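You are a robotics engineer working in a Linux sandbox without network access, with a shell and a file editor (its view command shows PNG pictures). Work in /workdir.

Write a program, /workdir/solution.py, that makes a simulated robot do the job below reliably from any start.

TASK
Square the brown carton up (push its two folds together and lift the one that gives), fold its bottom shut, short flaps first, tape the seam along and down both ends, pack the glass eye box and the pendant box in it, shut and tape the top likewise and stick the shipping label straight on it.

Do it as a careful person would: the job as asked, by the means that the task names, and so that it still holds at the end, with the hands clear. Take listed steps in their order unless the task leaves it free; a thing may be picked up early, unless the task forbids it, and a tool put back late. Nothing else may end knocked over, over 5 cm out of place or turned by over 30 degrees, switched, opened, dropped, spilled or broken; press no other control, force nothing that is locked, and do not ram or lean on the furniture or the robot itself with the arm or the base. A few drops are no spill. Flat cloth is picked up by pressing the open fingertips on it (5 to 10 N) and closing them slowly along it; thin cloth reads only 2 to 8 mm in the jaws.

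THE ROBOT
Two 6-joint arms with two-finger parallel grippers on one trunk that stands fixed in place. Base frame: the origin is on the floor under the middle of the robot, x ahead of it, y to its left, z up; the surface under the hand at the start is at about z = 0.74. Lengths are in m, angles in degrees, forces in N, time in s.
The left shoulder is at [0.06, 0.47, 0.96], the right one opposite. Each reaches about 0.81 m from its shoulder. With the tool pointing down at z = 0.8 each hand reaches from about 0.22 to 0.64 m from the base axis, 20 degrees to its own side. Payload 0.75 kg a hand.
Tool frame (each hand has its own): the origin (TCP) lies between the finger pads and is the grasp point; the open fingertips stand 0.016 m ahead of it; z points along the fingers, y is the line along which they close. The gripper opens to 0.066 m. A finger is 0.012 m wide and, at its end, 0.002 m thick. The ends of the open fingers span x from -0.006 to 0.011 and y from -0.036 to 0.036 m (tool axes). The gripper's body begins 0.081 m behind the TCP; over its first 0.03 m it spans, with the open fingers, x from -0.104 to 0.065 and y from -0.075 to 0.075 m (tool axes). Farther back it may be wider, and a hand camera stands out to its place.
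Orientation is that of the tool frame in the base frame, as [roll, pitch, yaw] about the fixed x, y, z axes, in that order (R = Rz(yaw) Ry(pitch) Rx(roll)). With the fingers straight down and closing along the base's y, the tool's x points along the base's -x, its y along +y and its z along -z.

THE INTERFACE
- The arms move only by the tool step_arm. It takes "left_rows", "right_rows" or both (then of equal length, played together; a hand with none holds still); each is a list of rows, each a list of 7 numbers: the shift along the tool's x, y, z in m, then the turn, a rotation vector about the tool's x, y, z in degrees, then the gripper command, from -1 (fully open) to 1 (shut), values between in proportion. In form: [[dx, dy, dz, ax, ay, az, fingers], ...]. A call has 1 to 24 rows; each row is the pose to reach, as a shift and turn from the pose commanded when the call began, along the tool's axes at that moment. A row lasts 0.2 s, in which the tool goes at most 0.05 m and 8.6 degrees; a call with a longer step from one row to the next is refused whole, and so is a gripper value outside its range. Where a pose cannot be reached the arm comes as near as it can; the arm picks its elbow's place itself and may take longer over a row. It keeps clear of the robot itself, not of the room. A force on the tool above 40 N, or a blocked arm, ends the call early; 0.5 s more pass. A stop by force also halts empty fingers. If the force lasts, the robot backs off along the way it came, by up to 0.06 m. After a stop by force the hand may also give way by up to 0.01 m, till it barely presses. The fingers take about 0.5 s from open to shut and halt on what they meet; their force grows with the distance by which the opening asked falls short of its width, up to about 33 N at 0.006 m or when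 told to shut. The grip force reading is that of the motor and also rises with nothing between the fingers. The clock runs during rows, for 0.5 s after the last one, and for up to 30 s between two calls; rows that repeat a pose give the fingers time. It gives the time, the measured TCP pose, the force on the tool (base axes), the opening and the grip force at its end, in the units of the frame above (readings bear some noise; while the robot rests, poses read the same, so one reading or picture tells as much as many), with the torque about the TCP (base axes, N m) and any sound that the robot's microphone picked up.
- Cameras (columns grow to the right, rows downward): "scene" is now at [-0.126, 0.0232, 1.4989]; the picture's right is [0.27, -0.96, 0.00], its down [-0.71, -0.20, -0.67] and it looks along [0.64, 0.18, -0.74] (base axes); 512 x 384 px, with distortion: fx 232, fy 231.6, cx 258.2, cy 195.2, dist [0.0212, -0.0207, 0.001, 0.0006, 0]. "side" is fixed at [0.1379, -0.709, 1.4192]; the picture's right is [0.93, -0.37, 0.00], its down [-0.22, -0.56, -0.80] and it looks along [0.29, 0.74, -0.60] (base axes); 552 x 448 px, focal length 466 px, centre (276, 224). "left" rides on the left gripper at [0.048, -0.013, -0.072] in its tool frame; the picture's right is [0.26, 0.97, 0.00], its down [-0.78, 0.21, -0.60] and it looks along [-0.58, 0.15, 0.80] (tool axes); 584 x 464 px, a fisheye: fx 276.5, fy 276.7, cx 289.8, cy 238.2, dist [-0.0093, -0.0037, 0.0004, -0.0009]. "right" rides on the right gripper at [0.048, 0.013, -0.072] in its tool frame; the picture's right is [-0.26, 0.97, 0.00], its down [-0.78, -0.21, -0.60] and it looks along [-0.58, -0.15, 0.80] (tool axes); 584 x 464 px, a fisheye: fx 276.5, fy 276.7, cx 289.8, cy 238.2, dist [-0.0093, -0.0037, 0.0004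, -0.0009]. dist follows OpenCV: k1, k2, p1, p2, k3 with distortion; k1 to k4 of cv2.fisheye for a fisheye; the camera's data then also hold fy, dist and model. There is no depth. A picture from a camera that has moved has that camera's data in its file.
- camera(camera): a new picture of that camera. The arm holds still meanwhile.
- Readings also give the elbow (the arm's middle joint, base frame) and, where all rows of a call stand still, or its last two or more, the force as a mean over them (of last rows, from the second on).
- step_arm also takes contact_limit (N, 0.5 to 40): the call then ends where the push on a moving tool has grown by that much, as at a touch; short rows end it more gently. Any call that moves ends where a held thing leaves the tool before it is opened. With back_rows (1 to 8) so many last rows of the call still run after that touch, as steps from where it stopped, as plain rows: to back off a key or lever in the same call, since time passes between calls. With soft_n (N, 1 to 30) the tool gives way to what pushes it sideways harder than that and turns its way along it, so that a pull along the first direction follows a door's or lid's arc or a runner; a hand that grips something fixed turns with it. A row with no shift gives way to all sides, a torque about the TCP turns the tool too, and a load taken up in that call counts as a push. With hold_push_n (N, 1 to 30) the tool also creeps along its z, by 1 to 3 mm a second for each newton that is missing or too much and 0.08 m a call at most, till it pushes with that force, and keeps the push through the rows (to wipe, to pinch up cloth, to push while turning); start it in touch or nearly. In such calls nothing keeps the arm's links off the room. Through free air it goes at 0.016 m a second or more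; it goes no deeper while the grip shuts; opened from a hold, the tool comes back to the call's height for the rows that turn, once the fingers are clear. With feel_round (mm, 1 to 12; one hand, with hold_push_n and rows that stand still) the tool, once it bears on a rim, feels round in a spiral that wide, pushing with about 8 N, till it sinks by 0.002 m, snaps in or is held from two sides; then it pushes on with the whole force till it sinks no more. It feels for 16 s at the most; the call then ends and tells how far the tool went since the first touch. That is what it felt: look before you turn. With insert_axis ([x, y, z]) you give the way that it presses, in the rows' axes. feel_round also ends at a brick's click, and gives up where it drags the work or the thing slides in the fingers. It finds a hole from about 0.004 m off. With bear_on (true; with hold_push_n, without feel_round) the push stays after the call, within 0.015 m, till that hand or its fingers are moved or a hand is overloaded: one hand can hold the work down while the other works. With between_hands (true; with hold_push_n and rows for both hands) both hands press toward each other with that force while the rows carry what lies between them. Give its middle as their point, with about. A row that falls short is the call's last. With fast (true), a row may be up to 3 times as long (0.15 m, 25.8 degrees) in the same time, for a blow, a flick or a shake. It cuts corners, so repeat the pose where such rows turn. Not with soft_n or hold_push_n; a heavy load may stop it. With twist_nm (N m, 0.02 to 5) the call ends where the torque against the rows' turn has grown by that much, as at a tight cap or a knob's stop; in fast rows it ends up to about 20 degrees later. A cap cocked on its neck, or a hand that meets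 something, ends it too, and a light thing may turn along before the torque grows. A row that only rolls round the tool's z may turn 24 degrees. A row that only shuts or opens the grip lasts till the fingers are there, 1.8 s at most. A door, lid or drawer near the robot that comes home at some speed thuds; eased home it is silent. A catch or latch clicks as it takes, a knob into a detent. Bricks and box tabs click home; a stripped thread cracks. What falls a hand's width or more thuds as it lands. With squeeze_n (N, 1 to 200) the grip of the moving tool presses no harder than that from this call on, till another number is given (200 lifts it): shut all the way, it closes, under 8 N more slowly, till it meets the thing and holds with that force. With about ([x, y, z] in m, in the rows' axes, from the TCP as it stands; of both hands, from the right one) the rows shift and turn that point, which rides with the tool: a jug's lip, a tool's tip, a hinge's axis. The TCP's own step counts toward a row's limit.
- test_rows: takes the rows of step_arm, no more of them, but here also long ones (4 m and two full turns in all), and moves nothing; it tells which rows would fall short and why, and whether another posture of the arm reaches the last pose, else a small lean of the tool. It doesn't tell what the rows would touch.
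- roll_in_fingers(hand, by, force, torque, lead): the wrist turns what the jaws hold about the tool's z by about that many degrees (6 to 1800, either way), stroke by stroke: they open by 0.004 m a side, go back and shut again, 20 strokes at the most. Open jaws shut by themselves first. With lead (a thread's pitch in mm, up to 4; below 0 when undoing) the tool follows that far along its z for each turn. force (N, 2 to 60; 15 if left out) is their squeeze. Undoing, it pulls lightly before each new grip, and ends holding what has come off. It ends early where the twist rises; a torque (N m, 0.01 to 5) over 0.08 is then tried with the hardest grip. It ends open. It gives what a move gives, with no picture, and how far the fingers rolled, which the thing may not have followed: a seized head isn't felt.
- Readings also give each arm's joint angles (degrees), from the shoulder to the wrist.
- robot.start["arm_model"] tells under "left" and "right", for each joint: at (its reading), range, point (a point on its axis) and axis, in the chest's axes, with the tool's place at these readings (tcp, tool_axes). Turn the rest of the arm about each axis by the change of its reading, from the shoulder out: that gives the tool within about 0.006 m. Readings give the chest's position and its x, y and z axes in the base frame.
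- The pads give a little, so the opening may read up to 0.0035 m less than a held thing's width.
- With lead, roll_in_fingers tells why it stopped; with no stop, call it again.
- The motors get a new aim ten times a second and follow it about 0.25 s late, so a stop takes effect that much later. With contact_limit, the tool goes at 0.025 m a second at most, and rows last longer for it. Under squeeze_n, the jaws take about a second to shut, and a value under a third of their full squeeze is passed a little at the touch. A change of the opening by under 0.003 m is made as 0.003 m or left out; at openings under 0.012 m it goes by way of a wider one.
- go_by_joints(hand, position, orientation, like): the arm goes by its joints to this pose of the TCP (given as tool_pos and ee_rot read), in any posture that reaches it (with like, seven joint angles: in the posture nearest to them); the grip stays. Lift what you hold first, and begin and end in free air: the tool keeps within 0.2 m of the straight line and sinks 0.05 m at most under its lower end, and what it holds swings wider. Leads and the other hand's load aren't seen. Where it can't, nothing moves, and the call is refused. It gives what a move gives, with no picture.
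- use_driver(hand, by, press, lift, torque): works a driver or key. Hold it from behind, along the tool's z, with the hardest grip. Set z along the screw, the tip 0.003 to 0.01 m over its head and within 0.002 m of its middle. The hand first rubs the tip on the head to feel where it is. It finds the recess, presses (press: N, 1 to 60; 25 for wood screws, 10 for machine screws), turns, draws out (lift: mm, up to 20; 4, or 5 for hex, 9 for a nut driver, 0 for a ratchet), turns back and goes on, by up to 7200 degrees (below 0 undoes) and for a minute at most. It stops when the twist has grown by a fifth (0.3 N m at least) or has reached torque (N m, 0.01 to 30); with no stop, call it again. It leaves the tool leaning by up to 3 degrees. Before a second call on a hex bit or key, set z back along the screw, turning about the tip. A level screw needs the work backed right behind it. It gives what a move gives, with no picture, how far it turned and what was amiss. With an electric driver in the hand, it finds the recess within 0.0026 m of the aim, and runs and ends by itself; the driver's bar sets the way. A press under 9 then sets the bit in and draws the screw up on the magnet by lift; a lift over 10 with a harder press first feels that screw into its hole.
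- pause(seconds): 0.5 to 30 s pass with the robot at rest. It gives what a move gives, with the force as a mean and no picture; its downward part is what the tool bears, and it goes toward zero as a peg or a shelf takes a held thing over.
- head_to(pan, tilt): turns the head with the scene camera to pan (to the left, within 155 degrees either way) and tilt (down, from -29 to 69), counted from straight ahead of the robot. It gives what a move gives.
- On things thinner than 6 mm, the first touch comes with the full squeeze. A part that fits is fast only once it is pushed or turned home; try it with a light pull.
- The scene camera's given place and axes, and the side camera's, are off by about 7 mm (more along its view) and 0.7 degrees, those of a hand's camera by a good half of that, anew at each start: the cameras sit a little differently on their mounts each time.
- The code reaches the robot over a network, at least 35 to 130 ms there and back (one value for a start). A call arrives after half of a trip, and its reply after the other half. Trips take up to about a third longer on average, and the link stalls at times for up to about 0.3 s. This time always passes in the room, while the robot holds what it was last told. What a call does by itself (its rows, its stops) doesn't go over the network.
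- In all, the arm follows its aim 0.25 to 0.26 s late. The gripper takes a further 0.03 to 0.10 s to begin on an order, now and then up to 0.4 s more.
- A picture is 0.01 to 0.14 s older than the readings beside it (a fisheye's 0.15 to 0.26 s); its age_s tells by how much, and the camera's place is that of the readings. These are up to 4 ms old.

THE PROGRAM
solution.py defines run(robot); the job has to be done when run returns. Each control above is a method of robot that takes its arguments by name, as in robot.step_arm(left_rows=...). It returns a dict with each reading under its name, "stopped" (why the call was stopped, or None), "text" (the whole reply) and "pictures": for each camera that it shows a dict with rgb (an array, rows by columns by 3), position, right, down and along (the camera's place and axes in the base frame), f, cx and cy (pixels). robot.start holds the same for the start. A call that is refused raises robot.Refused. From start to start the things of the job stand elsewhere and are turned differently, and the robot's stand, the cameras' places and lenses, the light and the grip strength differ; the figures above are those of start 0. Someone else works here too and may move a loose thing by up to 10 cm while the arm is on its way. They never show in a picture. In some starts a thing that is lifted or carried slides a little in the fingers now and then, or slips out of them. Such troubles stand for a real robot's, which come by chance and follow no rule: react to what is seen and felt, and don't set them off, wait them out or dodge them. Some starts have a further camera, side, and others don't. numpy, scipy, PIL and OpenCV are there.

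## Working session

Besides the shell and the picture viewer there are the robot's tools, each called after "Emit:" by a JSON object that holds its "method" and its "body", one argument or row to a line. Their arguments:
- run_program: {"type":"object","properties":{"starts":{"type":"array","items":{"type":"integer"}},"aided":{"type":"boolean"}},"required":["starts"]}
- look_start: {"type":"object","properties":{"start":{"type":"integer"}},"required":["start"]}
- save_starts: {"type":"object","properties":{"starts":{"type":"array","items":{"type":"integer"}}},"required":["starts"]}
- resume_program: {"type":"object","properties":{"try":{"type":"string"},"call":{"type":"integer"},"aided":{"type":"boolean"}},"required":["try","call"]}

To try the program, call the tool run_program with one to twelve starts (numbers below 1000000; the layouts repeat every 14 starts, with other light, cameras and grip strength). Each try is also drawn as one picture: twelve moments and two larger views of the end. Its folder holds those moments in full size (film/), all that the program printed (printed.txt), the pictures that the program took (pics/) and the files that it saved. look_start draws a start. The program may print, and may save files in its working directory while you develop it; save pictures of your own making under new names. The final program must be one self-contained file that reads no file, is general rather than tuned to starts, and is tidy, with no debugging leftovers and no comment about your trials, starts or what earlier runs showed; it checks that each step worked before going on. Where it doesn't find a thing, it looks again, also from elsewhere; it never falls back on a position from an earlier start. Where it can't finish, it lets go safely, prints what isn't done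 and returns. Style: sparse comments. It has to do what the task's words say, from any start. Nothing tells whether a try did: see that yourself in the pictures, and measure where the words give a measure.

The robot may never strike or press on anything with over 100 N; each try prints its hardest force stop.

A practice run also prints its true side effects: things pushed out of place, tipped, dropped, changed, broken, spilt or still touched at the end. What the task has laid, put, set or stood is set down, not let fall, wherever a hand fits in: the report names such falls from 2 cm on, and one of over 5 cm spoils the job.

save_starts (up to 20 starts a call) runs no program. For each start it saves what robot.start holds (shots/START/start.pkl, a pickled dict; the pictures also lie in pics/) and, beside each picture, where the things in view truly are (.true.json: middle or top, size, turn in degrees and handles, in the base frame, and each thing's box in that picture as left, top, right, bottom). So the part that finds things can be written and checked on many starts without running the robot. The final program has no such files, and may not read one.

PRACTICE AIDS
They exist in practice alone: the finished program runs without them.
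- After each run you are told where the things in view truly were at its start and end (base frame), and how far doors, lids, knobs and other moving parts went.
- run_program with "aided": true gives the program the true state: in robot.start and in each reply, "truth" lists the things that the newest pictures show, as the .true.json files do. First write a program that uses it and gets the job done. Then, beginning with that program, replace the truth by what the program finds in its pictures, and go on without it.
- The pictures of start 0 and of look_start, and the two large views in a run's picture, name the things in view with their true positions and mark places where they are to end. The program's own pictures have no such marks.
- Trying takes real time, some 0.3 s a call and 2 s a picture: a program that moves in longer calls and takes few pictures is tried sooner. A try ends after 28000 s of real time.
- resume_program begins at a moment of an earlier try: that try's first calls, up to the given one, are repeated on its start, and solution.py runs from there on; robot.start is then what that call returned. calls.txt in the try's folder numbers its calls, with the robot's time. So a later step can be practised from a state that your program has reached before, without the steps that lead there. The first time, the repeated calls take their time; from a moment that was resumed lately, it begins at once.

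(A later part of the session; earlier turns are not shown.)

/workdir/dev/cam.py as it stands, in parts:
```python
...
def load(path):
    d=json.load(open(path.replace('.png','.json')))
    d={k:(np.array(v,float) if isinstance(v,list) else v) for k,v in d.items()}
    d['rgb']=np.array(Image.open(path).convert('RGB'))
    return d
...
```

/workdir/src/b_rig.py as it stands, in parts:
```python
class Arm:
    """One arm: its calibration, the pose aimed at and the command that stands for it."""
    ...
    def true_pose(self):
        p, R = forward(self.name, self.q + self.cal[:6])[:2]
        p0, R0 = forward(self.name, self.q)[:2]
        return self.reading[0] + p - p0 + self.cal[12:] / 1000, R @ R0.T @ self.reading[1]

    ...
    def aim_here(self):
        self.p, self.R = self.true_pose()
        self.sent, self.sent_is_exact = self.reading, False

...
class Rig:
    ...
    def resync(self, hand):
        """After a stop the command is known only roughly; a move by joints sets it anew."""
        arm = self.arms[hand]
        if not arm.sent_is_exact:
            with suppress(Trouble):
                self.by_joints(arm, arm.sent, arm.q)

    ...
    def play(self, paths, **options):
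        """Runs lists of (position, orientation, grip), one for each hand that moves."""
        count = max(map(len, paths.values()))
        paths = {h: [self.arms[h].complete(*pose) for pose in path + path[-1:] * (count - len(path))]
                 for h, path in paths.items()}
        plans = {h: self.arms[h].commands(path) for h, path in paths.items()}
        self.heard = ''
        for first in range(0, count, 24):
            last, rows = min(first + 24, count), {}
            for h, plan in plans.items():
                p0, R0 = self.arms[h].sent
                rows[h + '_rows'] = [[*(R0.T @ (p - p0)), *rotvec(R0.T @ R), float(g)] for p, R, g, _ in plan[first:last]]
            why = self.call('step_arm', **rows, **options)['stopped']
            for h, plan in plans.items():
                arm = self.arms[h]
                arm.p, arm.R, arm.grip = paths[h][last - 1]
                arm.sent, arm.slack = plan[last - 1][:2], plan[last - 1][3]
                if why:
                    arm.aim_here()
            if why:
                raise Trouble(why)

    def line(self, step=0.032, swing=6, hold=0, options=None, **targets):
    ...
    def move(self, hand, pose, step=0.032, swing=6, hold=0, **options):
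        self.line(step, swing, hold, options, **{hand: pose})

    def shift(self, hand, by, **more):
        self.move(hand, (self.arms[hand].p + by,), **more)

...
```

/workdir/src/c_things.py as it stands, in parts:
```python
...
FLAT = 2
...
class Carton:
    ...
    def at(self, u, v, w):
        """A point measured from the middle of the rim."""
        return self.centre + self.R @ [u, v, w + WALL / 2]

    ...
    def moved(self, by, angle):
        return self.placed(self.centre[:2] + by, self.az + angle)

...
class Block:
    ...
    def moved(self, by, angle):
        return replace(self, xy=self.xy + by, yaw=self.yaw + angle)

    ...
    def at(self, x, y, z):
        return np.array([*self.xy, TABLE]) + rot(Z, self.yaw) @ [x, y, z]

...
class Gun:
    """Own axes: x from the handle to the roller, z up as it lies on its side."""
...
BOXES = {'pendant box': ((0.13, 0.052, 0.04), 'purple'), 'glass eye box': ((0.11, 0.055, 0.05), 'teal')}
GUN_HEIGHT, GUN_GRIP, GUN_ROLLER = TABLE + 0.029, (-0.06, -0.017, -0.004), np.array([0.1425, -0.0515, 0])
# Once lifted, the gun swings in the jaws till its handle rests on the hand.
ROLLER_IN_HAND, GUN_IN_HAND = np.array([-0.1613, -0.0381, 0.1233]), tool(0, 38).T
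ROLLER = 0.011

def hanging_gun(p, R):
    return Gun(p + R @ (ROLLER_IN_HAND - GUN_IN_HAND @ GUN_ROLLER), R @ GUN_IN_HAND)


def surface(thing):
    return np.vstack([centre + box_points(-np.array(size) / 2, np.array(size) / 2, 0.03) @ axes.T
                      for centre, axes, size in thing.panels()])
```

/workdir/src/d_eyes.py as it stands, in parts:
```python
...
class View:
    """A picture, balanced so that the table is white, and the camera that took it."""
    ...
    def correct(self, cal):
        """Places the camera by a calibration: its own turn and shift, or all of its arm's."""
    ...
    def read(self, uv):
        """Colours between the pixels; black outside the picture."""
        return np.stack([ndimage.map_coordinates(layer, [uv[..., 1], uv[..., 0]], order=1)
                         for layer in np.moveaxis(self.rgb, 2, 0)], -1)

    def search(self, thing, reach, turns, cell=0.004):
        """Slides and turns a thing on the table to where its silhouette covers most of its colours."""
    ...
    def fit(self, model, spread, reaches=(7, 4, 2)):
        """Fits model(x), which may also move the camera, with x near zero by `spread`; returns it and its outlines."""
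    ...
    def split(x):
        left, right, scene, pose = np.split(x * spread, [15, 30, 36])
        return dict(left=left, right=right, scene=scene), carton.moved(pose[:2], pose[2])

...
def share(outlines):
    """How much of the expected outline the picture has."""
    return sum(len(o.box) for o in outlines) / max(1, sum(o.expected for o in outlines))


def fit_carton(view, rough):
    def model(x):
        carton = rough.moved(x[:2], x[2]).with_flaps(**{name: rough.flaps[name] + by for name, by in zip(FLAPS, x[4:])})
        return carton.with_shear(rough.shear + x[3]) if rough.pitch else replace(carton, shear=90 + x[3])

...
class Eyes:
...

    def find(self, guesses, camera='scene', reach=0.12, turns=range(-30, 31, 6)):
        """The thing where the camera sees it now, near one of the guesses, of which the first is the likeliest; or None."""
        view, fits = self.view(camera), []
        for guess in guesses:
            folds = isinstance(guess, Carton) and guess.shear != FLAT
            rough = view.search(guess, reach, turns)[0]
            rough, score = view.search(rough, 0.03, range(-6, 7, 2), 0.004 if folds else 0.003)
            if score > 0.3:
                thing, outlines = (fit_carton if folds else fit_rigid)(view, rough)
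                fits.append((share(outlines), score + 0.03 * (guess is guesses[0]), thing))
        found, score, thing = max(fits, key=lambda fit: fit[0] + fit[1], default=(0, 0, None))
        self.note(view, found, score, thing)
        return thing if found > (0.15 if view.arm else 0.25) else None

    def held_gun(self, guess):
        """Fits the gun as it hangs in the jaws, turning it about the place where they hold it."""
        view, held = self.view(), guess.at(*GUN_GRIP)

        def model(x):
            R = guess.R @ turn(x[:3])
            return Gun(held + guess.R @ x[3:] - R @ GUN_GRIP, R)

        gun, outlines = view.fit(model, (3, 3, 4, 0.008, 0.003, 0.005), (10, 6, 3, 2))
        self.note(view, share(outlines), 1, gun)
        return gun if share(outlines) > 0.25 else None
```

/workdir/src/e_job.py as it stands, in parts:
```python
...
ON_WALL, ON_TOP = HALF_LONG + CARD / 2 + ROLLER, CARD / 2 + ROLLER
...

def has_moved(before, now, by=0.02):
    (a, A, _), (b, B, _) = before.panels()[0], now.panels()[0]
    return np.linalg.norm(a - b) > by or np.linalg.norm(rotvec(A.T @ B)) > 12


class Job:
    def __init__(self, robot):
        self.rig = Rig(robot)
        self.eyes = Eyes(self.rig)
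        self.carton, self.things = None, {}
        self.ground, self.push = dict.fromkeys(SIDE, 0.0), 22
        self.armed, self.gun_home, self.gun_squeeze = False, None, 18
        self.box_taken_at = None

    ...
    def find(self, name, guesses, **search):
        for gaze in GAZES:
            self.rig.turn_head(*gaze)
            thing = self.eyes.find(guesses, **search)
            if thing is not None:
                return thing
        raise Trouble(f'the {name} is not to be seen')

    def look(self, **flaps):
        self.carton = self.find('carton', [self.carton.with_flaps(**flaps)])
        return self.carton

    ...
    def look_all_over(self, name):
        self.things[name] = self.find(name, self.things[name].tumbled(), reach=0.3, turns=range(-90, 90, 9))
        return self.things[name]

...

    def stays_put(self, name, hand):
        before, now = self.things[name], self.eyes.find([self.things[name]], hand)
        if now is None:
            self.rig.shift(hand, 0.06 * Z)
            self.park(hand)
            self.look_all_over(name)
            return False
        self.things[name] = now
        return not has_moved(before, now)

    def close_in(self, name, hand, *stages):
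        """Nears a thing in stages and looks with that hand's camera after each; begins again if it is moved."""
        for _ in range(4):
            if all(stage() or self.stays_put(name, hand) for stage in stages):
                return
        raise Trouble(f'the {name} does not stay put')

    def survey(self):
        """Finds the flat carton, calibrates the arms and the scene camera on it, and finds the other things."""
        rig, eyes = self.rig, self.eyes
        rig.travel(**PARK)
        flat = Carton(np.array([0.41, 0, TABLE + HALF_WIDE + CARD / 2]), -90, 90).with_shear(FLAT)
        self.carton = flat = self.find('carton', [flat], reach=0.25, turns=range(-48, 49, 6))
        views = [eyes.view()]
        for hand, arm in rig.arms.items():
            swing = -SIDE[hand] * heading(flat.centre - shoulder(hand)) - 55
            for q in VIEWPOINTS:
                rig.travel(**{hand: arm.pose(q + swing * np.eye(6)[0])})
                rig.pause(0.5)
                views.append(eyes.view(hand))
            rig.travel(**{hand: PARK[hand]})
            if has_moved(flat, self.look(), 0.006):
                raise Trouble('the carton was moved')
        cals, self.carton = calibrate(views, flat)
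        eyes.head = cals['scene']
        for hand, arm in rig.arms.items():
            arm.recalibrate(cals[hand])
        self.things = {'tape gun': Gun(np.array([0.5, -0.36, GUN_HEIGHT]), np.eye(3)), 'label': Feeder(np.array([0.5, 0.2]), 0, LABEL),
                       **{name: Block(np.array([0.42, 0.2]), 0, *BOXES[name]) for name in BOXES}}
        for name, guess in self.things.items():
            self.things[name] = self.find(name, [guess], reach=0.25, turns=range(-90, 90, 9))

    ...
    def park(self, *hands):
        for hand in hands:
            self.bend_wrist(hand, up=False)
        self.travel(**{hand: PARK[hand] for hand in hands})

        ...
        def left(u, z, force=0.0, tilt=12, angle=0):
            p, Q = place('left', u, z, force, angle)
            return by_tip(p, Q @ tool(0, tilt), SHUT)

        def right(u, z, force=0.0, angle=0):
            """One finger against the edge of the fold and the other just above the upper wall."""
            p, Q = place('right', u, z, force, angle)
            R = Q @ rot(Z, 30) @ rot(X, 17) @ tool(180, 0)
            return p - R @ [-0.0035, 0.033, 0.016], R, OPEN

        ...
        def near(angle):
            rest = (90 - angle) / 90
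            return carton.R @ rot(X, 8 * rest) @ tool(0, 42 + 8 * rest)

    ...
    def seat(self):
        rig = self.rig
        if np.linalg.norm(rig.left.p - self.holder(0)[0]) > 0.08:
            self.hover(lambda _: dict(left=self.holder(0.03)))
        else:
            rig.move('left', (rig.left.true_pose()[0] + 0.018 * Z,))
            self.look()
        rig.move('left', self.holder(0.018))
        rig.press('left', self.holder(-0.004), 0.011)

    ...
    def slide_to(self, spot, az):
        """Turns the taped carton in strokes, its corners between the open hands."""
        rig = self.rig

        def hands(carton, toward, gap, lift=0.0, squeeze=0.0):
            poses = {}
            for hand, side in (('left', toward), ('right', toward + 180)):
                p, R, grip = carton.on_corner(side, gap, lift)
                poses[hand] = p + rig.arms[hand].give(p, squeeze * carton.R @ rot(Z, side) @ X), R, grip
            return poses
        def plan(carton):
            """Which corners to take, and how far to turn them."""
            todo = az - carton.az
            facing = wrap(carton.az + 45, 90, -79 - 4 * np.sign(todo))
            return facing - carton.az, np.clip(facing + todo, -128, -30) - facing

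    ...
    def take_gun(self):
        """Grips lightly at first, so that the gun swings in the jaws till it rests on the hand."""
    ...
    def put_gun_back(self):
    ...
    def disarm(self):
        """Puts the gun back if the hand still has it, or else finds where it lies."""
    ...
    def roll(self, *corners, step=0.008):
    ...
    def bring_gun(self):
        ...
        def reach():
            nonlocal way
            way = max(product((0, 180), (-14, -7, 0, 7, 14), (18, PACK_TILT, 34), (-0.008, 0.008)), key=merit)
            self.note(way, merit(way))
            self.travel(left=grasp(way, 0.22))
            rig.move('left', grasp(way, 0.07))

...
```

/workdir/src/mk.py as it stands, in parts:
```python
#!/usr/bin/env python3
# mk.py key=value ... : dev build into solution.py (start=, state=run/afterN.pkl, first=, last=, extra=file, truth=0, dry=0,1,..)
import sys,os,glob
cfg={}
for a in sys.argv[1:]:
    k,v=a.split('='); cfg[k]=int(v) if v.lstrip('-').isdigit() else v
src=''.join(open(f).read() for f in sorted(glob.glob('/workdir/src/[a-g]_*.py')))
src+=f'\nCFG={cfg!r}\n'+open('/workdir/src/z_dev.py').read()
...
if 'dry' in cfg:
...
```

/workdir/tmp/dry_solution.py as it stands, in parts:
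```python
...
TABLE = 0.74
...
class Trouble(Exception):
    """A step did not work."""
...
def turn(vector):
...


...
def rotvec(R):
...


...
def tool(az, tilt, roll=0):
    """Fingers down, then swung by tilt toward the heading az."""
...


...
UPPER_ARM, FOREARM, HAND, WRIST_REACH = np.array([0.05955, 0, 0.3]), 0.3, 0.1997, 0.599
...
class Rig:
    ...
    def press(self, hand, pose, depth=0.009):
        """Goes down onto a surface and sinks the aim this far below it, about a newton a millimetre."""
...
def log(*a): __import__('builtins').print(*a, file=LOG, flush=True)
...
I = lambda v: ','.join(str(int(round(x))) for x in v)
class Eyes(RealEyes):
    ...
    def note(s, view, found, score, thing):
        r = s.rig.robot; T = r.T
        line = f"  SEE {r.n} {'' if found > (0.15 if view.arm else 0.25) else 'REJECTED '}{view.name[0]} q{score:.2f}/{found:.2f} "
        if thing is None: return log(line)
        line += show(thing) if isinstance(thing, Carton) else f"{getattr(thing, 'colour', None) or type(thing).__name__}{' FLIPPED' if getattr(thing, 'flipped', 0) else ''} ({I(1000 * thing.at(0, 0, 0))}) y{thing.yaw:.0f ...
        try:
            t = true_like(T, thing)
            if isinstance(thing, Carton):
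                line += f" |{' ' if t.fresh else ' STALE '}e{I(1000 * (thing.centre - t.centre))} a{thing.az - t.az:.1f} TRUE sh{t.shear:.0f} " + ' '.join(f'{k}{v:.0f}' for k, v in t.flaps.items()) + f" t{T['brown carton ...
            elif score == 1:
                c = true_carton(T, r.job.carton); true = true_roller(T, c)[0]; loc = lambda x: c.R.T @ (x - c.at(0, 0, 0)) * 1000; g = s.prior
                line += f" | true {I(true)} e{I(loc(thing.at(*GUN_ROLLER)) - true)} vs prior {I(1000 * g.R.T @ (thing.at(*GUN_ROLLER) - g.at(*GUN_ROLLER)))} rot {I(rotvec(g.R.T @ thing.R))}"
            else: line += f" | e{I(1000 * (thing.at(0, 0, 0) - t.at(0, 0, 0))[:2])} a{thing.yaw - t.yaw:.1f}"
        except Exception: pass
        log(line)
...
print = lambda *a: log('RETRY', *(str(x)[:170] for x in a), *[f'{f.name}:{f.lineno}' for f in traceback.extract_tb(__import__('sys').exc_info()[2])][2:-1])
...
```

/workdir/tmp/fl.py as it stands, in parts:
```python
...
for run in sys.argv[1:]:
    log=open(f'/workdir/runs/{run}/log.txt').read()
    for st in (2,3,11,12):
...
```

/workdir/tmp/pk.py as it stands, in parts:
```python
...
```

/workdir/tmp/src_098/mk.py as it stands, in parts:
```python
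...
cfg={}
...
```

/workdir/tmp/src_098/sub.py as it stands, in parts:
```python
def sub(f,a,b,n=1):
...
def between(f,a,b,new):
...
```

```bash
cd /workdir; cat > tmp/att.py <<'E'
# att.py runs.. : one line per taping attempt
import sys,re
for run in sys.argv[1:]:
    L=open(f'/workdir/runs/{run}/log.txt').read().split('\n'); cur=None; st=''
    def out(res):
        global cur
        if cur: print(run[9:],st,cur,'=>',res)
        cur=None
    for i,l in enumerate(L):
        if l.startswith('STEP'): out('ok'); st=l.split()[1]
        if 'vs prior' in l:
            out('?'); m=re.search(r'SEE (\d+) (REJECTED )?s q[\d.]+/([\d.]+).*true ([-\d,]+) e([-\d,]+) vs prior ([-\d,]+) rot ([-\d,]+)',l); cur=f"@{m[1]} q{m[3]} e{m[5]} pri{m[6]} |"
        elif cur and l.startswith('  GUN'):
            m=re.search(r'GUN \d+ (\w+) true ([-\d]+),([-\d]+),([-\d]+) dip([-\d]+)',l); r='*' if 'rip' in l else ''; r+='!' if 'snap' in l else ''
            k=cur.count(' p')
            cur+=f" {m[1][0]}{m[2]},{m[3]},{m[4]}d{m[5]}{r}" if m[1]!='press' or k in(1,7) else f" p{m[4]}{r}"
        elif l.startswith(('RETRY','ERROR')): out(l[6:46].replace('the tape ','').split(';')[0])
        elif 'GAINS' in l: out('ok '+l[13:])
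E
python3 tmp/att.py 109_start35 109_start39 109_start32 109_start40 109_start38 | cut -c1-215
```

```text
35 5 @205 q0.32 e-21,-69,12 pri2,-10,-11 | p116,68,-58d42 p-56 p-51 p-48 p-44 p-27 p118,66,-20d43 => did not take on the end wall
35 5 @261 q0.36 e-30,-66,10 pri5,-19,-12 | p118,66,-64d41 p-60 p-57 p-53 p-51 p-34 p116,56,-24d42 => did not take on the end wall
35 5 @317 q0.57 e-16,-1,1 pri7,-4,2 | p120,3,-49d41 p-47 p-42 p-38* p-34 p-20* p118,-2,-5d40 h102,-2,24d71 d113,-2,6d76 t112,-2,7d87 => did not come over the rim
35 5 @395 q0.39 e-35,-56,13 pri6,-20,-13 | => stopped in row 3 (right hand): the force
39 5 @212 q0.53 e-5,-1,-1 pri-1,3,14 | p120,-1,-48d42 p-45* p-42 p-38 p-34* p-20 p120,2,-9d43* h100,4,22d72 d96,4,12d76* t30,4,13d75* => ok 1.22 1.24 1.23 1.17 1.15 1.16
39 7 @338 q0.54 e-10,-5,2 pri-2,-3,2 | p120,-5,-45d39 p-42 p-39 p-32 p-29 p-13 p120,-6,-3d39 => did not take on the end wall
39 7 @414 q0.50 e-6,0,0 pri-2,2,17 | p120,-5,-41d39 p-36 p-34 p-27 p-24 p-9 p120,-4,3d38 => did not take on the end wall
39 7 @486 q0.47 e-6,-11,-1 pri0,0,9 | p119,-13,-41d40 p-36 p-32 p-46 p-21 p-9 p124,-12,1d40 => did not take on the end wall
39 7 @562 q0.52 e-4,-23,2 pri0,-1,12 | p117,-9,-43d39 => stopped in row 2 (right hand): the arm w
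32 5 @234 q0.56 e-5,-2,-3 pri9,1,2 | p119,2,-43d41 p-41* p-37* p-35* p-31 p-16* p119,2,-6d42 h100,0,27d72 d98,0,13d75* t25,-2,13d75* => did not tear off where it shoul
32 5 @300 q0.26 e-14,-77,10 pri6,-10,-8 | p120,71,-60d42 p-59 p-55 p-52 p-48 p-36 p118,69,-23d43 => did not take on the end wall
32 5 @355 q0.23 e-21,-72,6 pri10,-16,-8 | => gun hangs askew
32 5 @386 q0.29 e-24,-75,6 pri10,-18,-11 | p117,74,-60d40 p-62 p-56 p-50 p-48 p-35 p117,64,-24d43 => did not take on the end wall
32 5 @442 q0.40 e-16,-65,11 pri7,-12,-13 | p117,66,-61d41 p-60 p-58 p-54 p-49 p-35 p118,61,-25d44 => did not take on the end wall
40 5 @205 q0.60 e0,2,-4 pri8,3,2 | p119,-2,-45d42 p-44 p-41* p-39 p-35 p-18* p120,-2,-11d44 h97,4,26d72 d94,5,13d76* t27,1,14d75* => ok 1.22 1.23 1.24 1.16 1.15 1.01
40 7 @326 q0.57 e-4,-3,-1 pri8,-1,-4 | p100,2,-41d39 p-37 p-36 p-31 p-27 p-9 p82,3,2d39 => did not take on the end wall
40 7 @393 q0.53 e3,-5,-4 pri8,6,3 | p84,13,-39d42* p-37 p-33 p-30 p-27 p-12* p80,15,2d42 h61,6,28d72 d56,4,13d76* t-8,1,13d76* => stopped in row 23 (right hand): the held
38 5 @212 q0.56 e-13,-13,3 pri-2,-6,-3 | p119,5,-53d41 p-50 p-47 p-45 p-44 p-26* p119,3,-15d42* h103,-2,20d72 d102,-5,14d74* t30,-4,13d73* => ok 1.21 1.23 1.23 1.17 1.17 1.0
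38 7 @315 q0.23 e-22,-81,9 pri4,-15,-5 | => gun hangs askew
38 7 @349 q0.58 e-12,-9,4 pri0,-6,7 | p120,3,-54d40 p-50 p-48 p-45 p-41* p-24 p120,2,-16d41 h101,-6,17d70 d96,-2,13d73*! t43,-3,13d73* => did not tear off where it shoul
38 7 @416 q0.33 e-22,-82,10 pri3,-16,-8 | p119,79,-60d41 p-56 p-53 p-49 p-48 p-35 p117,67,-25d43 => did not take on the end wall
38 7 @473 q0.63 e-8,-8,2 pri4,-2,5 | p120,4,-50d41 p-49 p-45 p-41* p-37* p-20* p121,4,-12d42 h102,4,19d71 d92,4,13d74* t25,3,13d73* => ok 1.22 1.23 1.24 1.16 1.16 1.16
38 14 @730 q0.51 e-2,-8,-1 pri0,3,1 | p119,3,-42d41*! p-38* p-35 p-34 p-31 p-15* p120,5,-1d42 h100,-3,24d71 d94,-2,12d74* t23,-5,13d73* => ok 1.23 1.24 1.25 1.17 1.17 1.16
```

```bash
cd /workdir; python3 tmp/pk.py 4 2.2 250,90,395,250 109_start35:205,317 109_start32:234,300; sed -n '/^STEP 5 /,$p' runs/109_start35/log.txt | grep -v detour | cut -c1-110 | awk 'NR>=2 && NR<=17'; grep -E "^(29[0-9]|30[0-9]|31[0-4]) | SEE (29|30)" runs/109_start35/log.txt | cut -c1-110 | tail -13
```

```text
190 355s r(417,-448,905) e1,-1,0 r0 F0,0,2 w52.0  
  SEE 191 r q0.80/0.55 Gun (469,-424,769) y11 | e-5,2 a0.9
192 357s r(413,-452,835) e1,0,-1 r0 F1,0,3 w52.0  
  SEE 193 r q0.65/0.36 Gun (465,-421,769) y11 | e-9,5 a1.3
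194 358s r(409,-450,805) e0,1,0 r0 F0,0,1 w52.0  
195 359s r(409,-450,765) e0,2,1 r0 F1,0,2 w52.0  
196 363s r(409,-450,765) e1,1,0 r0 F1,0,8 w22.1  
197 365s r(409,-450,805) e-1,1,-3 r1 F-1,0,-8 w21.8  
198 366s r(394,-450,925) e-1,0,-5 r1 F1,1,-8 w21.8  
199 368s r(379,-450,1045) e0,1,-4 r1 F1,0,-6 w21.7  
202 380s r(536,-216,1198) e1,-1,-8 r1 F-4,-2,-7 w21.7  
203 382s r(514,-196,1168) e2,-1,-12 r2 F7,2,-1 w21.7  
  SEE 204 s q0.81/0.78 (382,-75,877) az-43.4 sh87.2 L92 R96 F91 K89 | e-6,7,1 a0.6 TRUE sh89 L90 Rnan F90 K90 
  SEE 205 s q1.00/0.32 Gun (513,-189,1091) y137 | true 93,78,40 e-21,-69,12 vs prior 2,-10,-11 rot 0,2,-2
206 384s r(515,-208,1167) e2,0,-11 r1 F6,2,-2 w21.7  
207 387s r(615,-309,990) e-1,-3,-10 r1 F1,1,-2 w21.7  
300 516s l(332,-20,932) e1,-1,10 r1 F3,-8,7 w65.5  
301 517s r(408,-447,905) e1,0,2 r1 F0,1,-3 w51.7  
  SEE 302 r q0.82/0.53 Gun (468,-416,769) y13 | e-3,5 a1.4
303 518s r(413,-446,835) e2,0,0 r0 F0,0,1 w51.7  
  SEE 304 r q0.68/0.36 Gun (465,-415,769) y14 | e-6,6 a1.8
305 520s r(411,-446,805) e1,0,0 r0 F1,0,2 w51.7  
306 521s r(411,-446,765) e2,1,1 r0 F2,0,1 w51.7  
307 522s r(409,-446,765) e3,1,0 r0 F1,0,0 w51.7  
308 526s r(409,-446,765) e1,0,0 r0 F1,0,0 w21.8  
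309 528s r(409,-446,805) e0,-1,-2 r1 F0,0,-7 w21.8  
310 530s r(394,-446,925) e-3,-2,-6 r1 F0,0,-7 w21.8  
311 531s r(379,-446,1045) e-3,-1,-6 r1 F0,-1,-7 w21.7  
314 543s r(551,-198,1198) e4,-1,-7 r1 F-4,-1,-6 w21.7  
```

View /workdir/tmp/m.png

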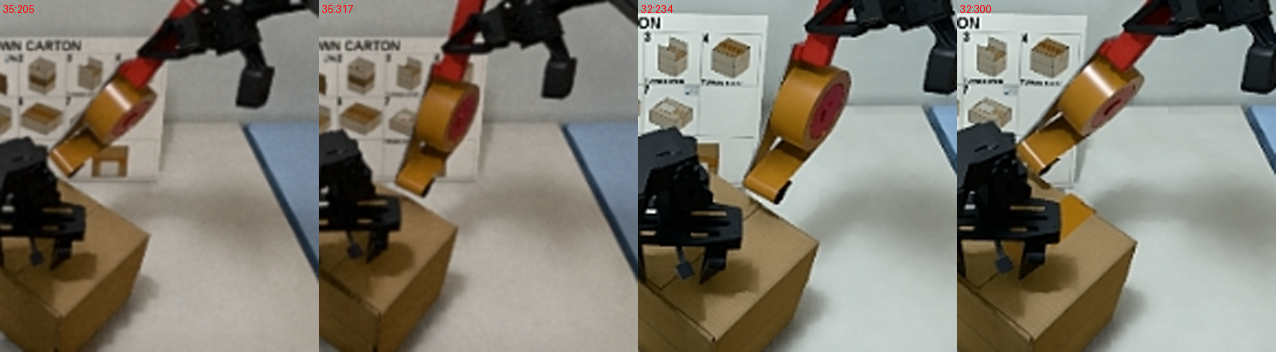

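```bash
cd /workdir; grep -E "GUN (2[2-9][0-9]|3[4-9][0-9]) " runs/109_start39/log.txt | cut -c1-135 | awk 'NR<=3 || (NR>=12 && NR<=15)'; grep -E "GUN (3[3-9][0-9]) " runs/109_start40/log.txt | cut -c1-135 | sed -n '1,3p;8p'; a=$(grep -E "GUN (2[2-9][0-9]) press" runs/109_start39/log.txt | sed -n 5p | awk '{print $2}'); b=$(grep -E "GUN (3[4-9][0-9]) press" runs/109_start39/log.txt | sed -n 5p | awk '{print $2}'); c=$(grep -E "GUN (3[3-9][0-9]) press" runs/109_start40/log.txt | sed -n 7p | awk '{print $2}'); python3 tmp/pk.py 4 2 240,120,400,290 109_start39:212,338,$b 109_start40:$c
```

```text
  GUN 222 press true 120,3,-45 dip42 | model 112,3,-39 | cmd 96,7,-19 | j1 -1.0 F9,5,-5 w21.8 c379,-76 az-43 F90 K90 rip
  GUN 225 press true 121,1,-42 dip43 | model 111,1,-34 | cmd 96,7,-15 | j1 -1.1 F9,5,-6 w21.8 c379,-76 az-43 F90 K90 
  GUN 228 press true 120,1,-38 dip43 | model 110,2,-31 | cmd 96,7,-11 | j1 -1.0 F8,5,-5 w21.8 c379,-76 az-43 F90 K90 
  GUN 351 press true 120,-7,-39 dip39 | model 112,-6,-31 | cmd 111,-2,-16 | j1 0.2 F5,5,-6 w21.8 c336,-49 az-39 F90 K90 
  GUN 354 press true 119,-7,-32 dip39 | model 111,-6,-26 | cmd 111,-2,-11 | j1 0.2 F7,5,-6 w21.8 c336,-49 az-39 F90 K90 
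  GUN 357 press true 120,-7,-29 dip39 | model 111,-5,-23 | cmd 111,-2,-7 | j1 0.3 F5,5,-4 w21.8 c336,-49 az-39 F90 K90 
  GUN 360 press true 120,-7,-13 dip39 | model 111,-5,-6 | cmd 111,-2,9 | j1 0.3 F6,5,-5 w21.8 c336,-49 az-39 F90 K90 
  GUN 333 press true 100,2,-41 dip39 | model 97,1,-38 | cmd 95,5,-23 | j1 0.0 F5,5,-5 w21.9 c371,-73 az-44 F90 K90 
  GUN 336 press true 82,2,-37 dip39 | model 79,0,-34 | cmd 78,5,-19 | j1 0.1 F5,6,-5 w21.9 c371,-73 az-44 F90 K90 
  GUN 339 press true 83,4,-36 dip40 | model 79,0,-31 | cmd 78,5,-15 | j1 0.3 F5,5,-6 w21.9 c371,-73 az-44 F90 K90 
```

View /workdir/tmp/m.png

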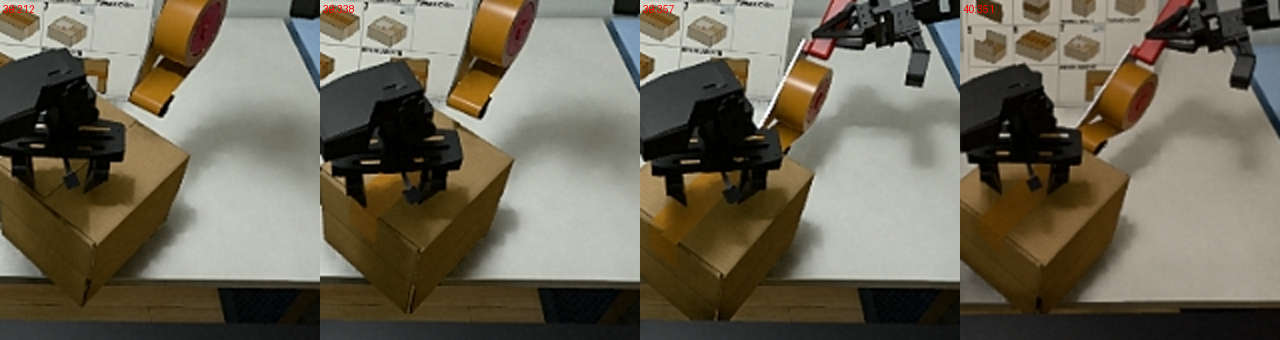

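```bash
cd /workdir; cat > tmp/hold.py <<'E'
import sys,re,pickle,numpy as np
for run in sys.argv[1:]:
    L=open(f'/workdir/runs/{run}/log.txt').read().split('\n'); left=''; cs=[]; st=''; out=[]; c0=None
    def flush():
        global cs
        if cs: out.append(f"{st}:{left0} d{np.linalg.norm(np.array(cs[-1][:2])-cs[0][:2]):.0f}/{np.linalg.norm(np.array(cs[0][:2])-c0):.0f} a{cs[-1][2]-cs[0][2]:.0f}")
        cs=[]
    for l in L:
        if l.startswith('STEP'): flush(); st=l.split()[1]
        m=re.match(r'\d+ \d+s l\(([-\d,]+)\) e([-\d,]+) r\d+ F([-\d,]+)',l)
        if m: left=f"e{m[2].split(',')[2]}F{m[3].split(',')[2]}"
        m=re.search(r'SEE \d+ s q\S+ \(([-\d]+),([-\d]+),\d+\) az.* e([-\d]+),([-\d]+)',l)
        if m: c=np.array([int(m[1])-int(m[3]),int(m[2])-int(m[4])])
        if 'vs prior' in l: flush(); left0=left; c0=c
        m=re.search(r'GUN \d+ press.* c([-\d]+),([-\d]+) az([-\d]+)',l)
        if m: cs.append([int(x) for x in m.groups()])
    flush(); print(run[9:],' | '.join(out))
E
python3 tmp/hold.py 109_start{30,35,38,39,17,40,32} | cut -c1-260; sed -n '/^STEP 6 /,$p' runs/109_start39/log.txt | grep -E "^[0-9]+ [0-9]+s l\(" | grep -v " r(" | head -12 | cut -c1-90
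```

```text
30 5:e11F12 d2/0 a1 | 7:e11F10 d0/1 a0 | 14:e11F16 d1/0 a0 | 16:e11F18 d0/0 a0 | 16:e11F19 d0/0 a0
35 5:e11F9 d2/1 a1 | 5:e10F6 d7/1 a3 | 5:e10F7 d5/0 a1
38 5:e11F10 d0/1 a0 | 7:e11F8 d10/4 a1 | 7:e11F8 d3/0 a3 | 7:e11F13 d2/1 a0 | 14:e11F11 d1/0 a0
39 5:e11F9 d0/1 a0 | 7:e10F2 d18/28 a1 | 7:e11F4 d18/23 a1 | 7:e11F2 d23/50 a-2 | 7:e12F1 d0/62 a0
17 5:e11F11 d0/1 a0 | 7:e11F8 d0/0 a0 | 7:e11F11 d0/1 a0 | 14:e11F11 d0/1 a0 | 16:e11F15 d0/1 a0
40 5:e11F12 d1/1 a0 | 7:e10F1 d0/1 a0 | 7:e10F1 d0/1 a0
32 5:e11F8 d1/0 a0 | 5:e11F9 d2/1 a1 | 5:e11F8 d4/1 a2 | 5:e11F9 d3/1 a2
292 532s l(317,-26,1026) e-1,-1,-1 r0 F-3,8,-3 w65.5  
293 533s l(317,-26,966) e-2,-2,-9 r1 F2,-3,2 w65.5  
295 534s l(318,-27,954) e-1,0,-10 r1 F2,-5,1 w65.5  
296 536s l(318,-27,932) e-1,-1,6 r1 F3,-4,8 w65.9  
297 537s l(318,-27,928) e-1,-1,11 r1 F0,-2,12 w65.9  
313 561s l(318,-28,957) e0,0,10 r1 F-3,7,-2 w65.5  
315 563s l(303,-38,954) e-2,-1,10 r1 F-4,9,-2 w65.5  
316 564s l(303,-38,932) e-1,-2,8 r1 F4,-9,2 w65.5  
317 565s l(303,-38,929) e-1,-1,10 r1 F4,-9,2 w65.5  
374 653s l(302,-39,963) e0,0,9 r1 F-3,8,-3 w65.5  
376 655s l(239,-26,954) e-1,-2,8 r1 F3,-7,2 w65.5  
377 656s l(239,-26,932) e-1,-1,9 r1 F0,-2,0 w65.5  
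```

```bash
cd /workdir; python3 tmp/att.py 109_start30 109_start17 | cut -c1-200; grep -B6 -m1 "did not tear" runs/109_start32/log.txt | cut -c1-130; grep -B9 -m1 "does not stay put" runs/109_start38/log.txt | grep -v detour | cut -c1-150; grep -B22 -m1 "does not stay put" runs/109_start17/log.txt | grep SEE | cut -c1-100
```

```text
30 5 @210 q0.62 e1,-2,-1 pri1,1,4 | p119,3,-45d41 p-42* p-40* p-32 p-31 p-14* p121,1,-5d42 h101,-8,24d71 d103,-7,14d75* t27,-6,12d74* => ok 1.2 1.22 1.2 1.18 1.17 1.18
30 7 @317 q0.24 e-18,-66,10 pri7,-17,-7 | => gun hangs askew
30 7 @351 q0.57 e1,2,-1 pri6,1,1 | p118,-3,-46d41 p-43* p-39* p-35 p-32 p-16 p116,-1,-6d42* h100,-10,24d72 d97,-7,14d74* t23,-9,14d73* => ok 1.22 1.22 1.25 1.12 1.13 1.13
30 14 @609 q0.14 e-7,-81,10 pri3,-5,-3 | => gun hangs askew
30 14 @642 q0.49 e3,-1,-1 pri4,4,0 | p119,3,-42d42* p-39*! p-37* p-33 p-30 p-16* p117,4,4d42 h96,-2,24d72 d92,-2,12d74* t24,-3,13d74* => ok 1.22 1.2 1.21 1.17 1.12 1.08
30 16 @744 q0.26 e-6,-52,3 pri7,-10,-6 | p117,49,-54d41 p-58 p-59 p-57 p-53 p-41 p116,48,-26d43 => did not take on the end wall
30 16 @801 q0.05 e3,-82,11 pri-4,0,-2 | => gun hangs askew
30 16 @833 q0.42 e-1,-5,0 pri5,1,4 | p120,0,-48d42* p-42*! p-41 p-39* p-36 p-21* p119,10,-10d44 h103,-5,19d73 d104,-2,14d76* t32,-4,13d75* => ok 1.21 1.21 1.24 1.16 1.15 1.17
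17 5 @209 q0.62 e-1,-3,-3 pri0,6,16 | p120,1,-49d43 p-46 p-43 p-40* p-39 p-27 p119,1,-14d46 h97,16,21d74 d99,13,13d78* t30,9,13d77* => ok 1.21 1.23 1.26 1.17 1.14 1.01
17 7 @317 q0.61 e-1,-1,-3 pri-1,6,18 | p122,2,-55d45 p-57 p-53 p-49 p-47* p-33* p121,-1,-21d47 h101,-7,18d76 d104,-9,12d79 t21,-21,13d73! => did not come over the rim
17 7 @379 q0.58 e-4,-4,-1 pri6,2,16 | p122,0,-51d42 p-50 p-51 p-46 p-44 p-31 p121,3,-18d45* h101,10,21d74 d105,9,13d78* t35,8,14d76* => ok 1.21 1.23 1.24 1.15 1.15 1.15
17 14 @674 q0.58 e2,2,-3 pri-4,7,17 | p120,1,-40d43 p-42 p-39 p-38 p-34 p-20* p119,5,-9d45 h103,4,17d75 d92,11,13d77* t33,5,12d77* => ok 1.21 1.23 1.26 1.19 1.05 1.13
17 16 @777 q0.48 e0,0,-3 pri-5,6,10 | p118,2,-33d41* p-33 p-30 p-30 p-24 p-9* p114,7,6d42* h94,3,27d72 d92,2,12d75 t28,3,13d75* => ok 1.2 1.23 1.25 1.14 1.17 1.05
264 463s r(467,-156,1126) e1,-2,-2 r1 F4,2,2 w21.6 # rip, rip 
  GUN 265 top true 25,-2,13 dip75 | model 18,-5,12 | cmd 19,-4,12 | j1 -0.3 F1,5,2 w21.6 c388,-81 az-45 F90 K90 rip, rip
266 464s l(319,-16,956) e0,-1,1 r0 F2,-6,-1 w65.8  
267 466s l(231,66,1016) e0,0,-2 r0 F3,-4,0 w65.8  
268 468s r(427,-118,1126) e0,-1,-2 r1 F3,2,1 w21.6 # snap, rip 
269 471s r(522,-207,1186) e1,-3,-8 r1 F-5,-1,-8 w21.6 # snap 
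RETRY the tape did not tear off where it should; trying again
  SEE 807 s q0.83/0.38 (329,-82,785) az-173.9 sh91.5 L91 R94 F93 K92 | e-49,-9,0 a-0.9 TRUE sh92 L90 R90 F90 K90 t90
808 1340s l(209,3,881) e-1,1,-2 r1 F1,-3,-3 w65.9 r(449,-167,881) e0,1,-2 r0 F6,3,-1 w65.9  
  SEE 809 s q0.82/0.73 (371,-77,785) az-173.8 sh91.8 L91 R94 F93 K92 | e-7,-4,0 a-0.8 TRUE sh92 L90 R90 F90 K90 t90
810 1342s l(251,8,881) e1,-1,0 r0 F-1,3,0 w65.9 r(491,-162,881) e1,-1,0 r0 F-6,-3,-1 w65.9  
  SEE 811 s q0.82/0.38 (329,-82,785) az-173.8 sh91.5 L91 R94 F94 K93 | e-48,-9,0 a-0.8 TRUE sh92 L90 R90 F90 K90 t90
RETRY the carton does not stay put; trying again
  SEE 496 s q0.78/0.78 teal (309,151,740) y-79 | e2,-3 a2.4
  SEE 499 REJECTED l q0.62/0.12 teal (307,155,740) y-86 | e0,1 a-5.2
  SEE 502 s q0.79/0.76 teal (309,151,740) y-78 | e2,-3 a2.5
  SEE 505 REJECTED l q0.63/0.15 teal (307,156,740) y-86 | e0,2 a-5.2
  SEE 508 s q0.78/0.79 teal (307,150,740) y-79 | e0,-4 a2.0
```

```bash
cd /workdir; grep -A14 "row 23 (right" runs/109_start40/log.txt | grep SEE | cut -c1-120 | head -3; python3 - <<'E'
import pickle,glob,re
for run,ns in (('099_start23',(427,766)),('099_start6',(307,)),('109_start39',(306,)),('109_start40',(299,431)),('109_start37',(204,))):
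    for n in ns:
        fs=[f for f in sorted(glob.glob(f'runs/{run}/see*.pkl')) if int(f[-7:-4])>n][:3]
        T=pickle.load(open(fs[-1],'rb'))[1]['red tape gun']; print(run,n,fs[0][-7:-4],T['n'],T['centre'],T['yaw'],T['tilt'],T['handles'])
E
python3 tmp/pk.py 4 2.2 260,130,405,270 109_start40:303,437 109_start39:310 099_start6:311
```

```text
  SEE 436 REJECTED s q0.00/0.00 
  SEE 437 REJECTED s q0.00/0.00 
  SEE 439 REJECTED s q0.00/0.00 
099_start23 427 432 417 [0.427, -0.425, 0.769] 9.0 0 [[0.337, -0.457, 0.769]]
099_start23 766 771 773 [0.427, -0.449, 0.769] 19.0 0 [[0.344, -0.497, 0.769]]
099_start6 307 312 313 [0.355, -0.472, 0.769] -21.0 0 [[0.262, -0.455, 0.769]]
109_start39 306 311 301 [0.592, -0.412, 0.769] -2.0 0 [[0.498, -0.426, 0.769]]
109_start40 299 304 307 [0.415, -0.484, 0.769] 10.0 0 [[0.326, -0.518, 0.769]]
109_start40 431 436 439 [0.406, -0.372, 0.767] 43.0 175 [[0.326, -0.423, 0.761]]
109_start37 204 210 197 [0.424, -0.426, 0.769] 10.0 0 [[0.335, -0.459, 0.769]]Traceback (most recent call last):
  File "/workdir/tmp/pk.py", line 8, in <module>
    p=pickle.load(open(f'/workdir/runs/{run}/see{int(n):03d}.pkl','rb'))[0]; im=np.array(p['rgb'])
                  ~~~~^^^^^^^^^^^^^^^^^^^^^^^^^^^^^^^^^^^^^^^^^^^^^^^^^
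FileNotFoundError: [Errno 2] No such file or directory: '/workdir/runs/109_start40/see303.pkl'
```

```bash
cd /workdir; grep -E "SEE (43[23]|31[12]) " runs/099_start23/log.txt runs/109_start39/log.txt | cut -c1-120; python3 tmp/pk.py 4 2.0 260,110,420,270 109_start40:304,437 109_start39:311 099_start23:432
```

```text
runs/099_start23/log.txt:  SEE 432 s q0.80/0.86 Gun (497,-360,769) y-39 | e70,65 a-48.0
runs/099_start23/log.txt:  SEE 433 s q0.76/0.81 (356,-81,877) az-49.7 sh87.0 L92 R92 F82 K87 | STALE e-16,-5,1 a-8.7 TRU
runs/109_start39/log.txt:  SEE 311 s q0.83/0.66 Gun (527,-458,769) y15 | e-65,-46 a16.7
runs/109_start39/log.txt:  SEE 312 s q0.76/0.78 (371,-77,877) az-42.2 sh86.8 L93 R93 F84 K89 | e1,2,1 a0.8 TRUE sh88 L90
```

View /workdir/tmp/m.png

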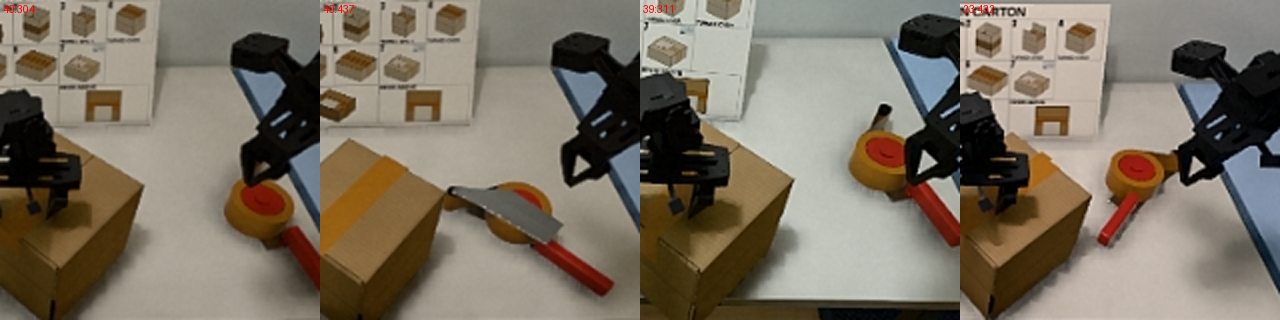

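```bash
cd /workdir/src; cat xh.py | cut -c1-200; python3 - <<'E'
from sub import *
f='e_job.py'
sub('b_rig.py',"""                arm.sent, arm.slack = plan[last - 1][:2], plan[last - 1][3]
                if why:
                    arm.aim_here()
            if why:
                raise Trouble(why)
""","""                arm.sent, arm.slack = plan[last - 1][:2], plan[last - 1][3]
            if why:
                for arm in self.arms.values():
                    arm.aim_here()
                raise Trouble(why)
""")
sub(f,"""            rig.move('left', (rig.left.true_pose()[0] + 0.018 * Z,))
            self.look()
""","""            rig.move('left', (rig.left.true_pose()[0] + 0.018 * Z,))
            rig.resync('left')
            self.look()
""")
sub('c_things.py',"GUN_HEIGHT, GUN_GRIP, GUN_ROLLER = TABLE + 0.029, (-0.06, -0.017, -0.004), np.array([0.1425, -0.0515, 0])","GUN_HEIGHT, GUN_GRIP, GUN_ROLLER = TABLE + 0.029, (-0.047, -0.017, -0.004), np.array([0.1425, -0.0515, 0])")
sub('c_things.py',"""ROLLER_IN_HAND, GUN_IN_HAND = np.array([-0.1613, -0.0381, 0.1233]), tool(0, 38).T
""","""ROLLER_IN_HAND, GUN_IN_HAND = np.array([-0.151, -0.0381, 0.1153]), tool(0, 38).T
""")
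between(f,"    def stays_put(self","    def survey(self)","""    def close_in(self, name, hand, reach, near):
        \"\"\"Nears a thing in two stages and looks with that hand's camera after each; begins again if it is moved.\"\"\"
        for _ in range(4):
            before = self.things[name]
            reach()
            seen = self.eyes.find([before], hand, least=0.15)
            if seen and not has_moved(before, seen):
                self.things[name] = before = seen
                near()
                seen = self.eyes.find([before], hand, least=0)
                if seen and not has_moved(before, seen):
                    return
            self.rig.shift(hand, 0.06 * Z)
            self.park(hand)
            self.look_all_over(name)
        raise Trouble(f'the {name} does not stay put')

""")
between('d_eyes.py',"    def find(self, guesses","    def held_gun","""    def find(self, guesses, camera='scene', reach=0.12, turns=range(-30, 31, 6), least=0.25):
        \"\"\"The thing where the camera sees it now, near one of the guesses, of which the first is the likeliest; or None.\"\"\"
        view, fits = self.view(camera), []
        for guess in guesses:
            folds = isinstance(guess, Carton) and guess.shear != FLAT
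            starts = [view.search(guess, reach, turns)[0]]
            if guess is guesses[0] and has_moved(guess, starts[0]):
                starts.append(guess)
            for start in starts:
                rough, score = view.search(start, 0.03, range(-6, 7, 2), 0.004 if folds else 0.003)
                if score > 0.3:
                    thing, outlines = (fit_carton if folds else fit_rigid)(view, rough)
                    fits.append((share(outlines), score + 0.03 * (guess is guesses[0]), thing))
        found, score, thing = max(fits, key=lambda fit: fit[0] + fit[1], default=(0, 0, None))
        self.note(view, found, score, thing)
        return thing if found > least else None

""")
between('d_eyes.py',"        def model(x):\n            R = guess.R @ turn","    def zzz" if 0 else "        self.note(view, share(outlines), 1, gun)","""        def fit(swing):
            def model(x):
                R = guess.R @ turn(x[:3] + swing * Y)
                return Gun(held + guess.R @ x[3:] - R @ GUN_GRIP, R)

            return view.fit(model, (3, 3, 4, 0.008, 0.003, 0.005), (10, 6, 3, 2))

        gun, outlines = max(map(fit, (0, -13, 24)), key=lambda fit: share(fit[1]))
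""")
sub('d_eyes.py',"return gun if share(outlines) > 0.25 else None","return gun if share(outlines) > 0.3 else None")
s=open('/workdir/src/e_job.py').read(); i=s.index("def has_moved"); j=s.index("class Job:"); fn=s[i:j]; open('/workdir/src/e_job.py','w').write(s[:i]+s[j:])
sub('c_things.py',"def surface(thing):",fn+"def surface(thing):")
E
cat > /workdir/tmp/hg.py <<'E'
import sys,pickle,glob,re,numpy as np
exec(''.join(open(f).read() for f in sorted(glob.glob('/workdir/src/[a-d]_*.py'))))
np.set_printoptions(precision=0,suppress=True)
ROLLER_IN_HAND=np.array([-0.1613,-0.0381,0.1233]); GUN_GRIP=(-0.06,-0.017,-0.004)
for a in sys.argv[1:]:
    run,ns=a.split(':')
    for n in ns.split(','):
        pic,T,head,arms=pickle.load(open(f'/workdir/runs/{run}/see{int(n):03d}.pkl','rb'))
        arm=Arm('right'); arm.q,arm.cal,arm.reading,arm.width=arms['right']; v=View(pic); v.correct(head)
        guess=hanging_gun(*arm.true_pose()); held=guess.at(*GUN_GRIP); out=''
        for swing in (-24,-13,0,13,24):
            def model(x):
                R=guess.R@turn(x[:3]+swing*Y); return Gun(held+guess.R@x[3:]-R@GUN_GRIP,R)
            g,o=v.fit(model,(3,3,4,0.008,0.003,0.005),(10,6,3,2)); out+=f" {swing}:{share(o):.2f}/{rotvec(guess.R.T@g.R)[1]:.0f}/e{1000*np.linalg.norm(g.centre-T['red tape gun']['centre']):.0f}"
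        print(run[9:],n,out)
E
python3 /workdir/tmp/hg.py 109_start35:205,317 109_start32:442 109_start30:744,801,833 109_start17:317
```

```text
def helpers(job):
    rig=job.rig; off=np.zeros(3)
    def pose(u,w,dip):
        p,R,g=job.roller(u,w,dip); return p+job.carton.R@off,R,g
    def go(u,w,dip,tag='',step=0.012,look=True,fix=0):
        rig.move('right',pose(u,w,dip),step=step,swing=2.5)
        if look:
            t=gun_log(job,tag)
            if fix and t is not None: off[:]+=fix*(np.array([u,0,w])-t)
    return go,off,pose,HALF_LONG+CARD/2+ROLLER,ROLLER+CARD/2
35 205  -24:0.05/-24/e51 -13:0.08/-13/e39 0:0.32/2/e23 13:0.35/19/e15 24:0.42/23/e12
35 317  -24:0.53/-20/e21 -13:0.58/-4/e17 0:0.57/-1/e13 13:0.60/2/e10 24:0.23/22/e25
32 442  -24:0.03/-24/e51 -13:0.03/-13/e41 0:0.40/2/e21 13:0.47/19/e15 24:0.48/22/e10
30 744  -24:0.07/-24/e42 -13:0.11/-13/e29 0:0.26/1/e14 13:0.30/17/e3 24:0.31/21/e6
30 801  -24:0.03/-24/e53 -13:0.04/-13/e40 0:0.05/0/e27 13:0.31/20/e3 24:0.29/25/e2
30 833  -24:0.32/-20/e11 -13:0.54/-5/e10 0:0.42/1/e2 13:0.46/4/e3 24:0.25/21/e26
17 317  -24:0.44/-17/e10 -13:0.59/-6/e9 0:0.61/-3/e4 13:0.51/7/e15 24:0.20/22/e34
```

```bash
cd /workdir/src; cat > x2.py <<'E'
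def inhand(job,tag):
    r=job.rig.robot
    if r.dry: return
    job.eyes.view('right'); g=r.T['red tape gun']; p,R=job.rig.right.true_pose()
    log('  HAND',r.n,tag,'' if g['n']==r.n else 'STALE',I(1000*R.T@(g['handles'][0]-p)),I(1000*R.T@(g['centre']-p)))
def extra(job):
    rig=job.rig
    for i in range(7):
        try:
            job.take_gun(); inhand(job,'lifted')
            job.bring_gun(); inhand(job,'wall')
            job.roll((ON_WALL + 0.028, 0.035, 55),(0.14, 0.10, 68), step=0.014); inhand(job,'high')
            job.put_gun_back()
        except Trouble as t:
            print(t); job.disarm(); job.seat()
E
python3 mk.py state=109_start37/after4.pkl last=4 extra=x2.py; grep SAVED ../runs/109_start37/log.txt | tail -1
```

```text
SAVED after4 call 190
```

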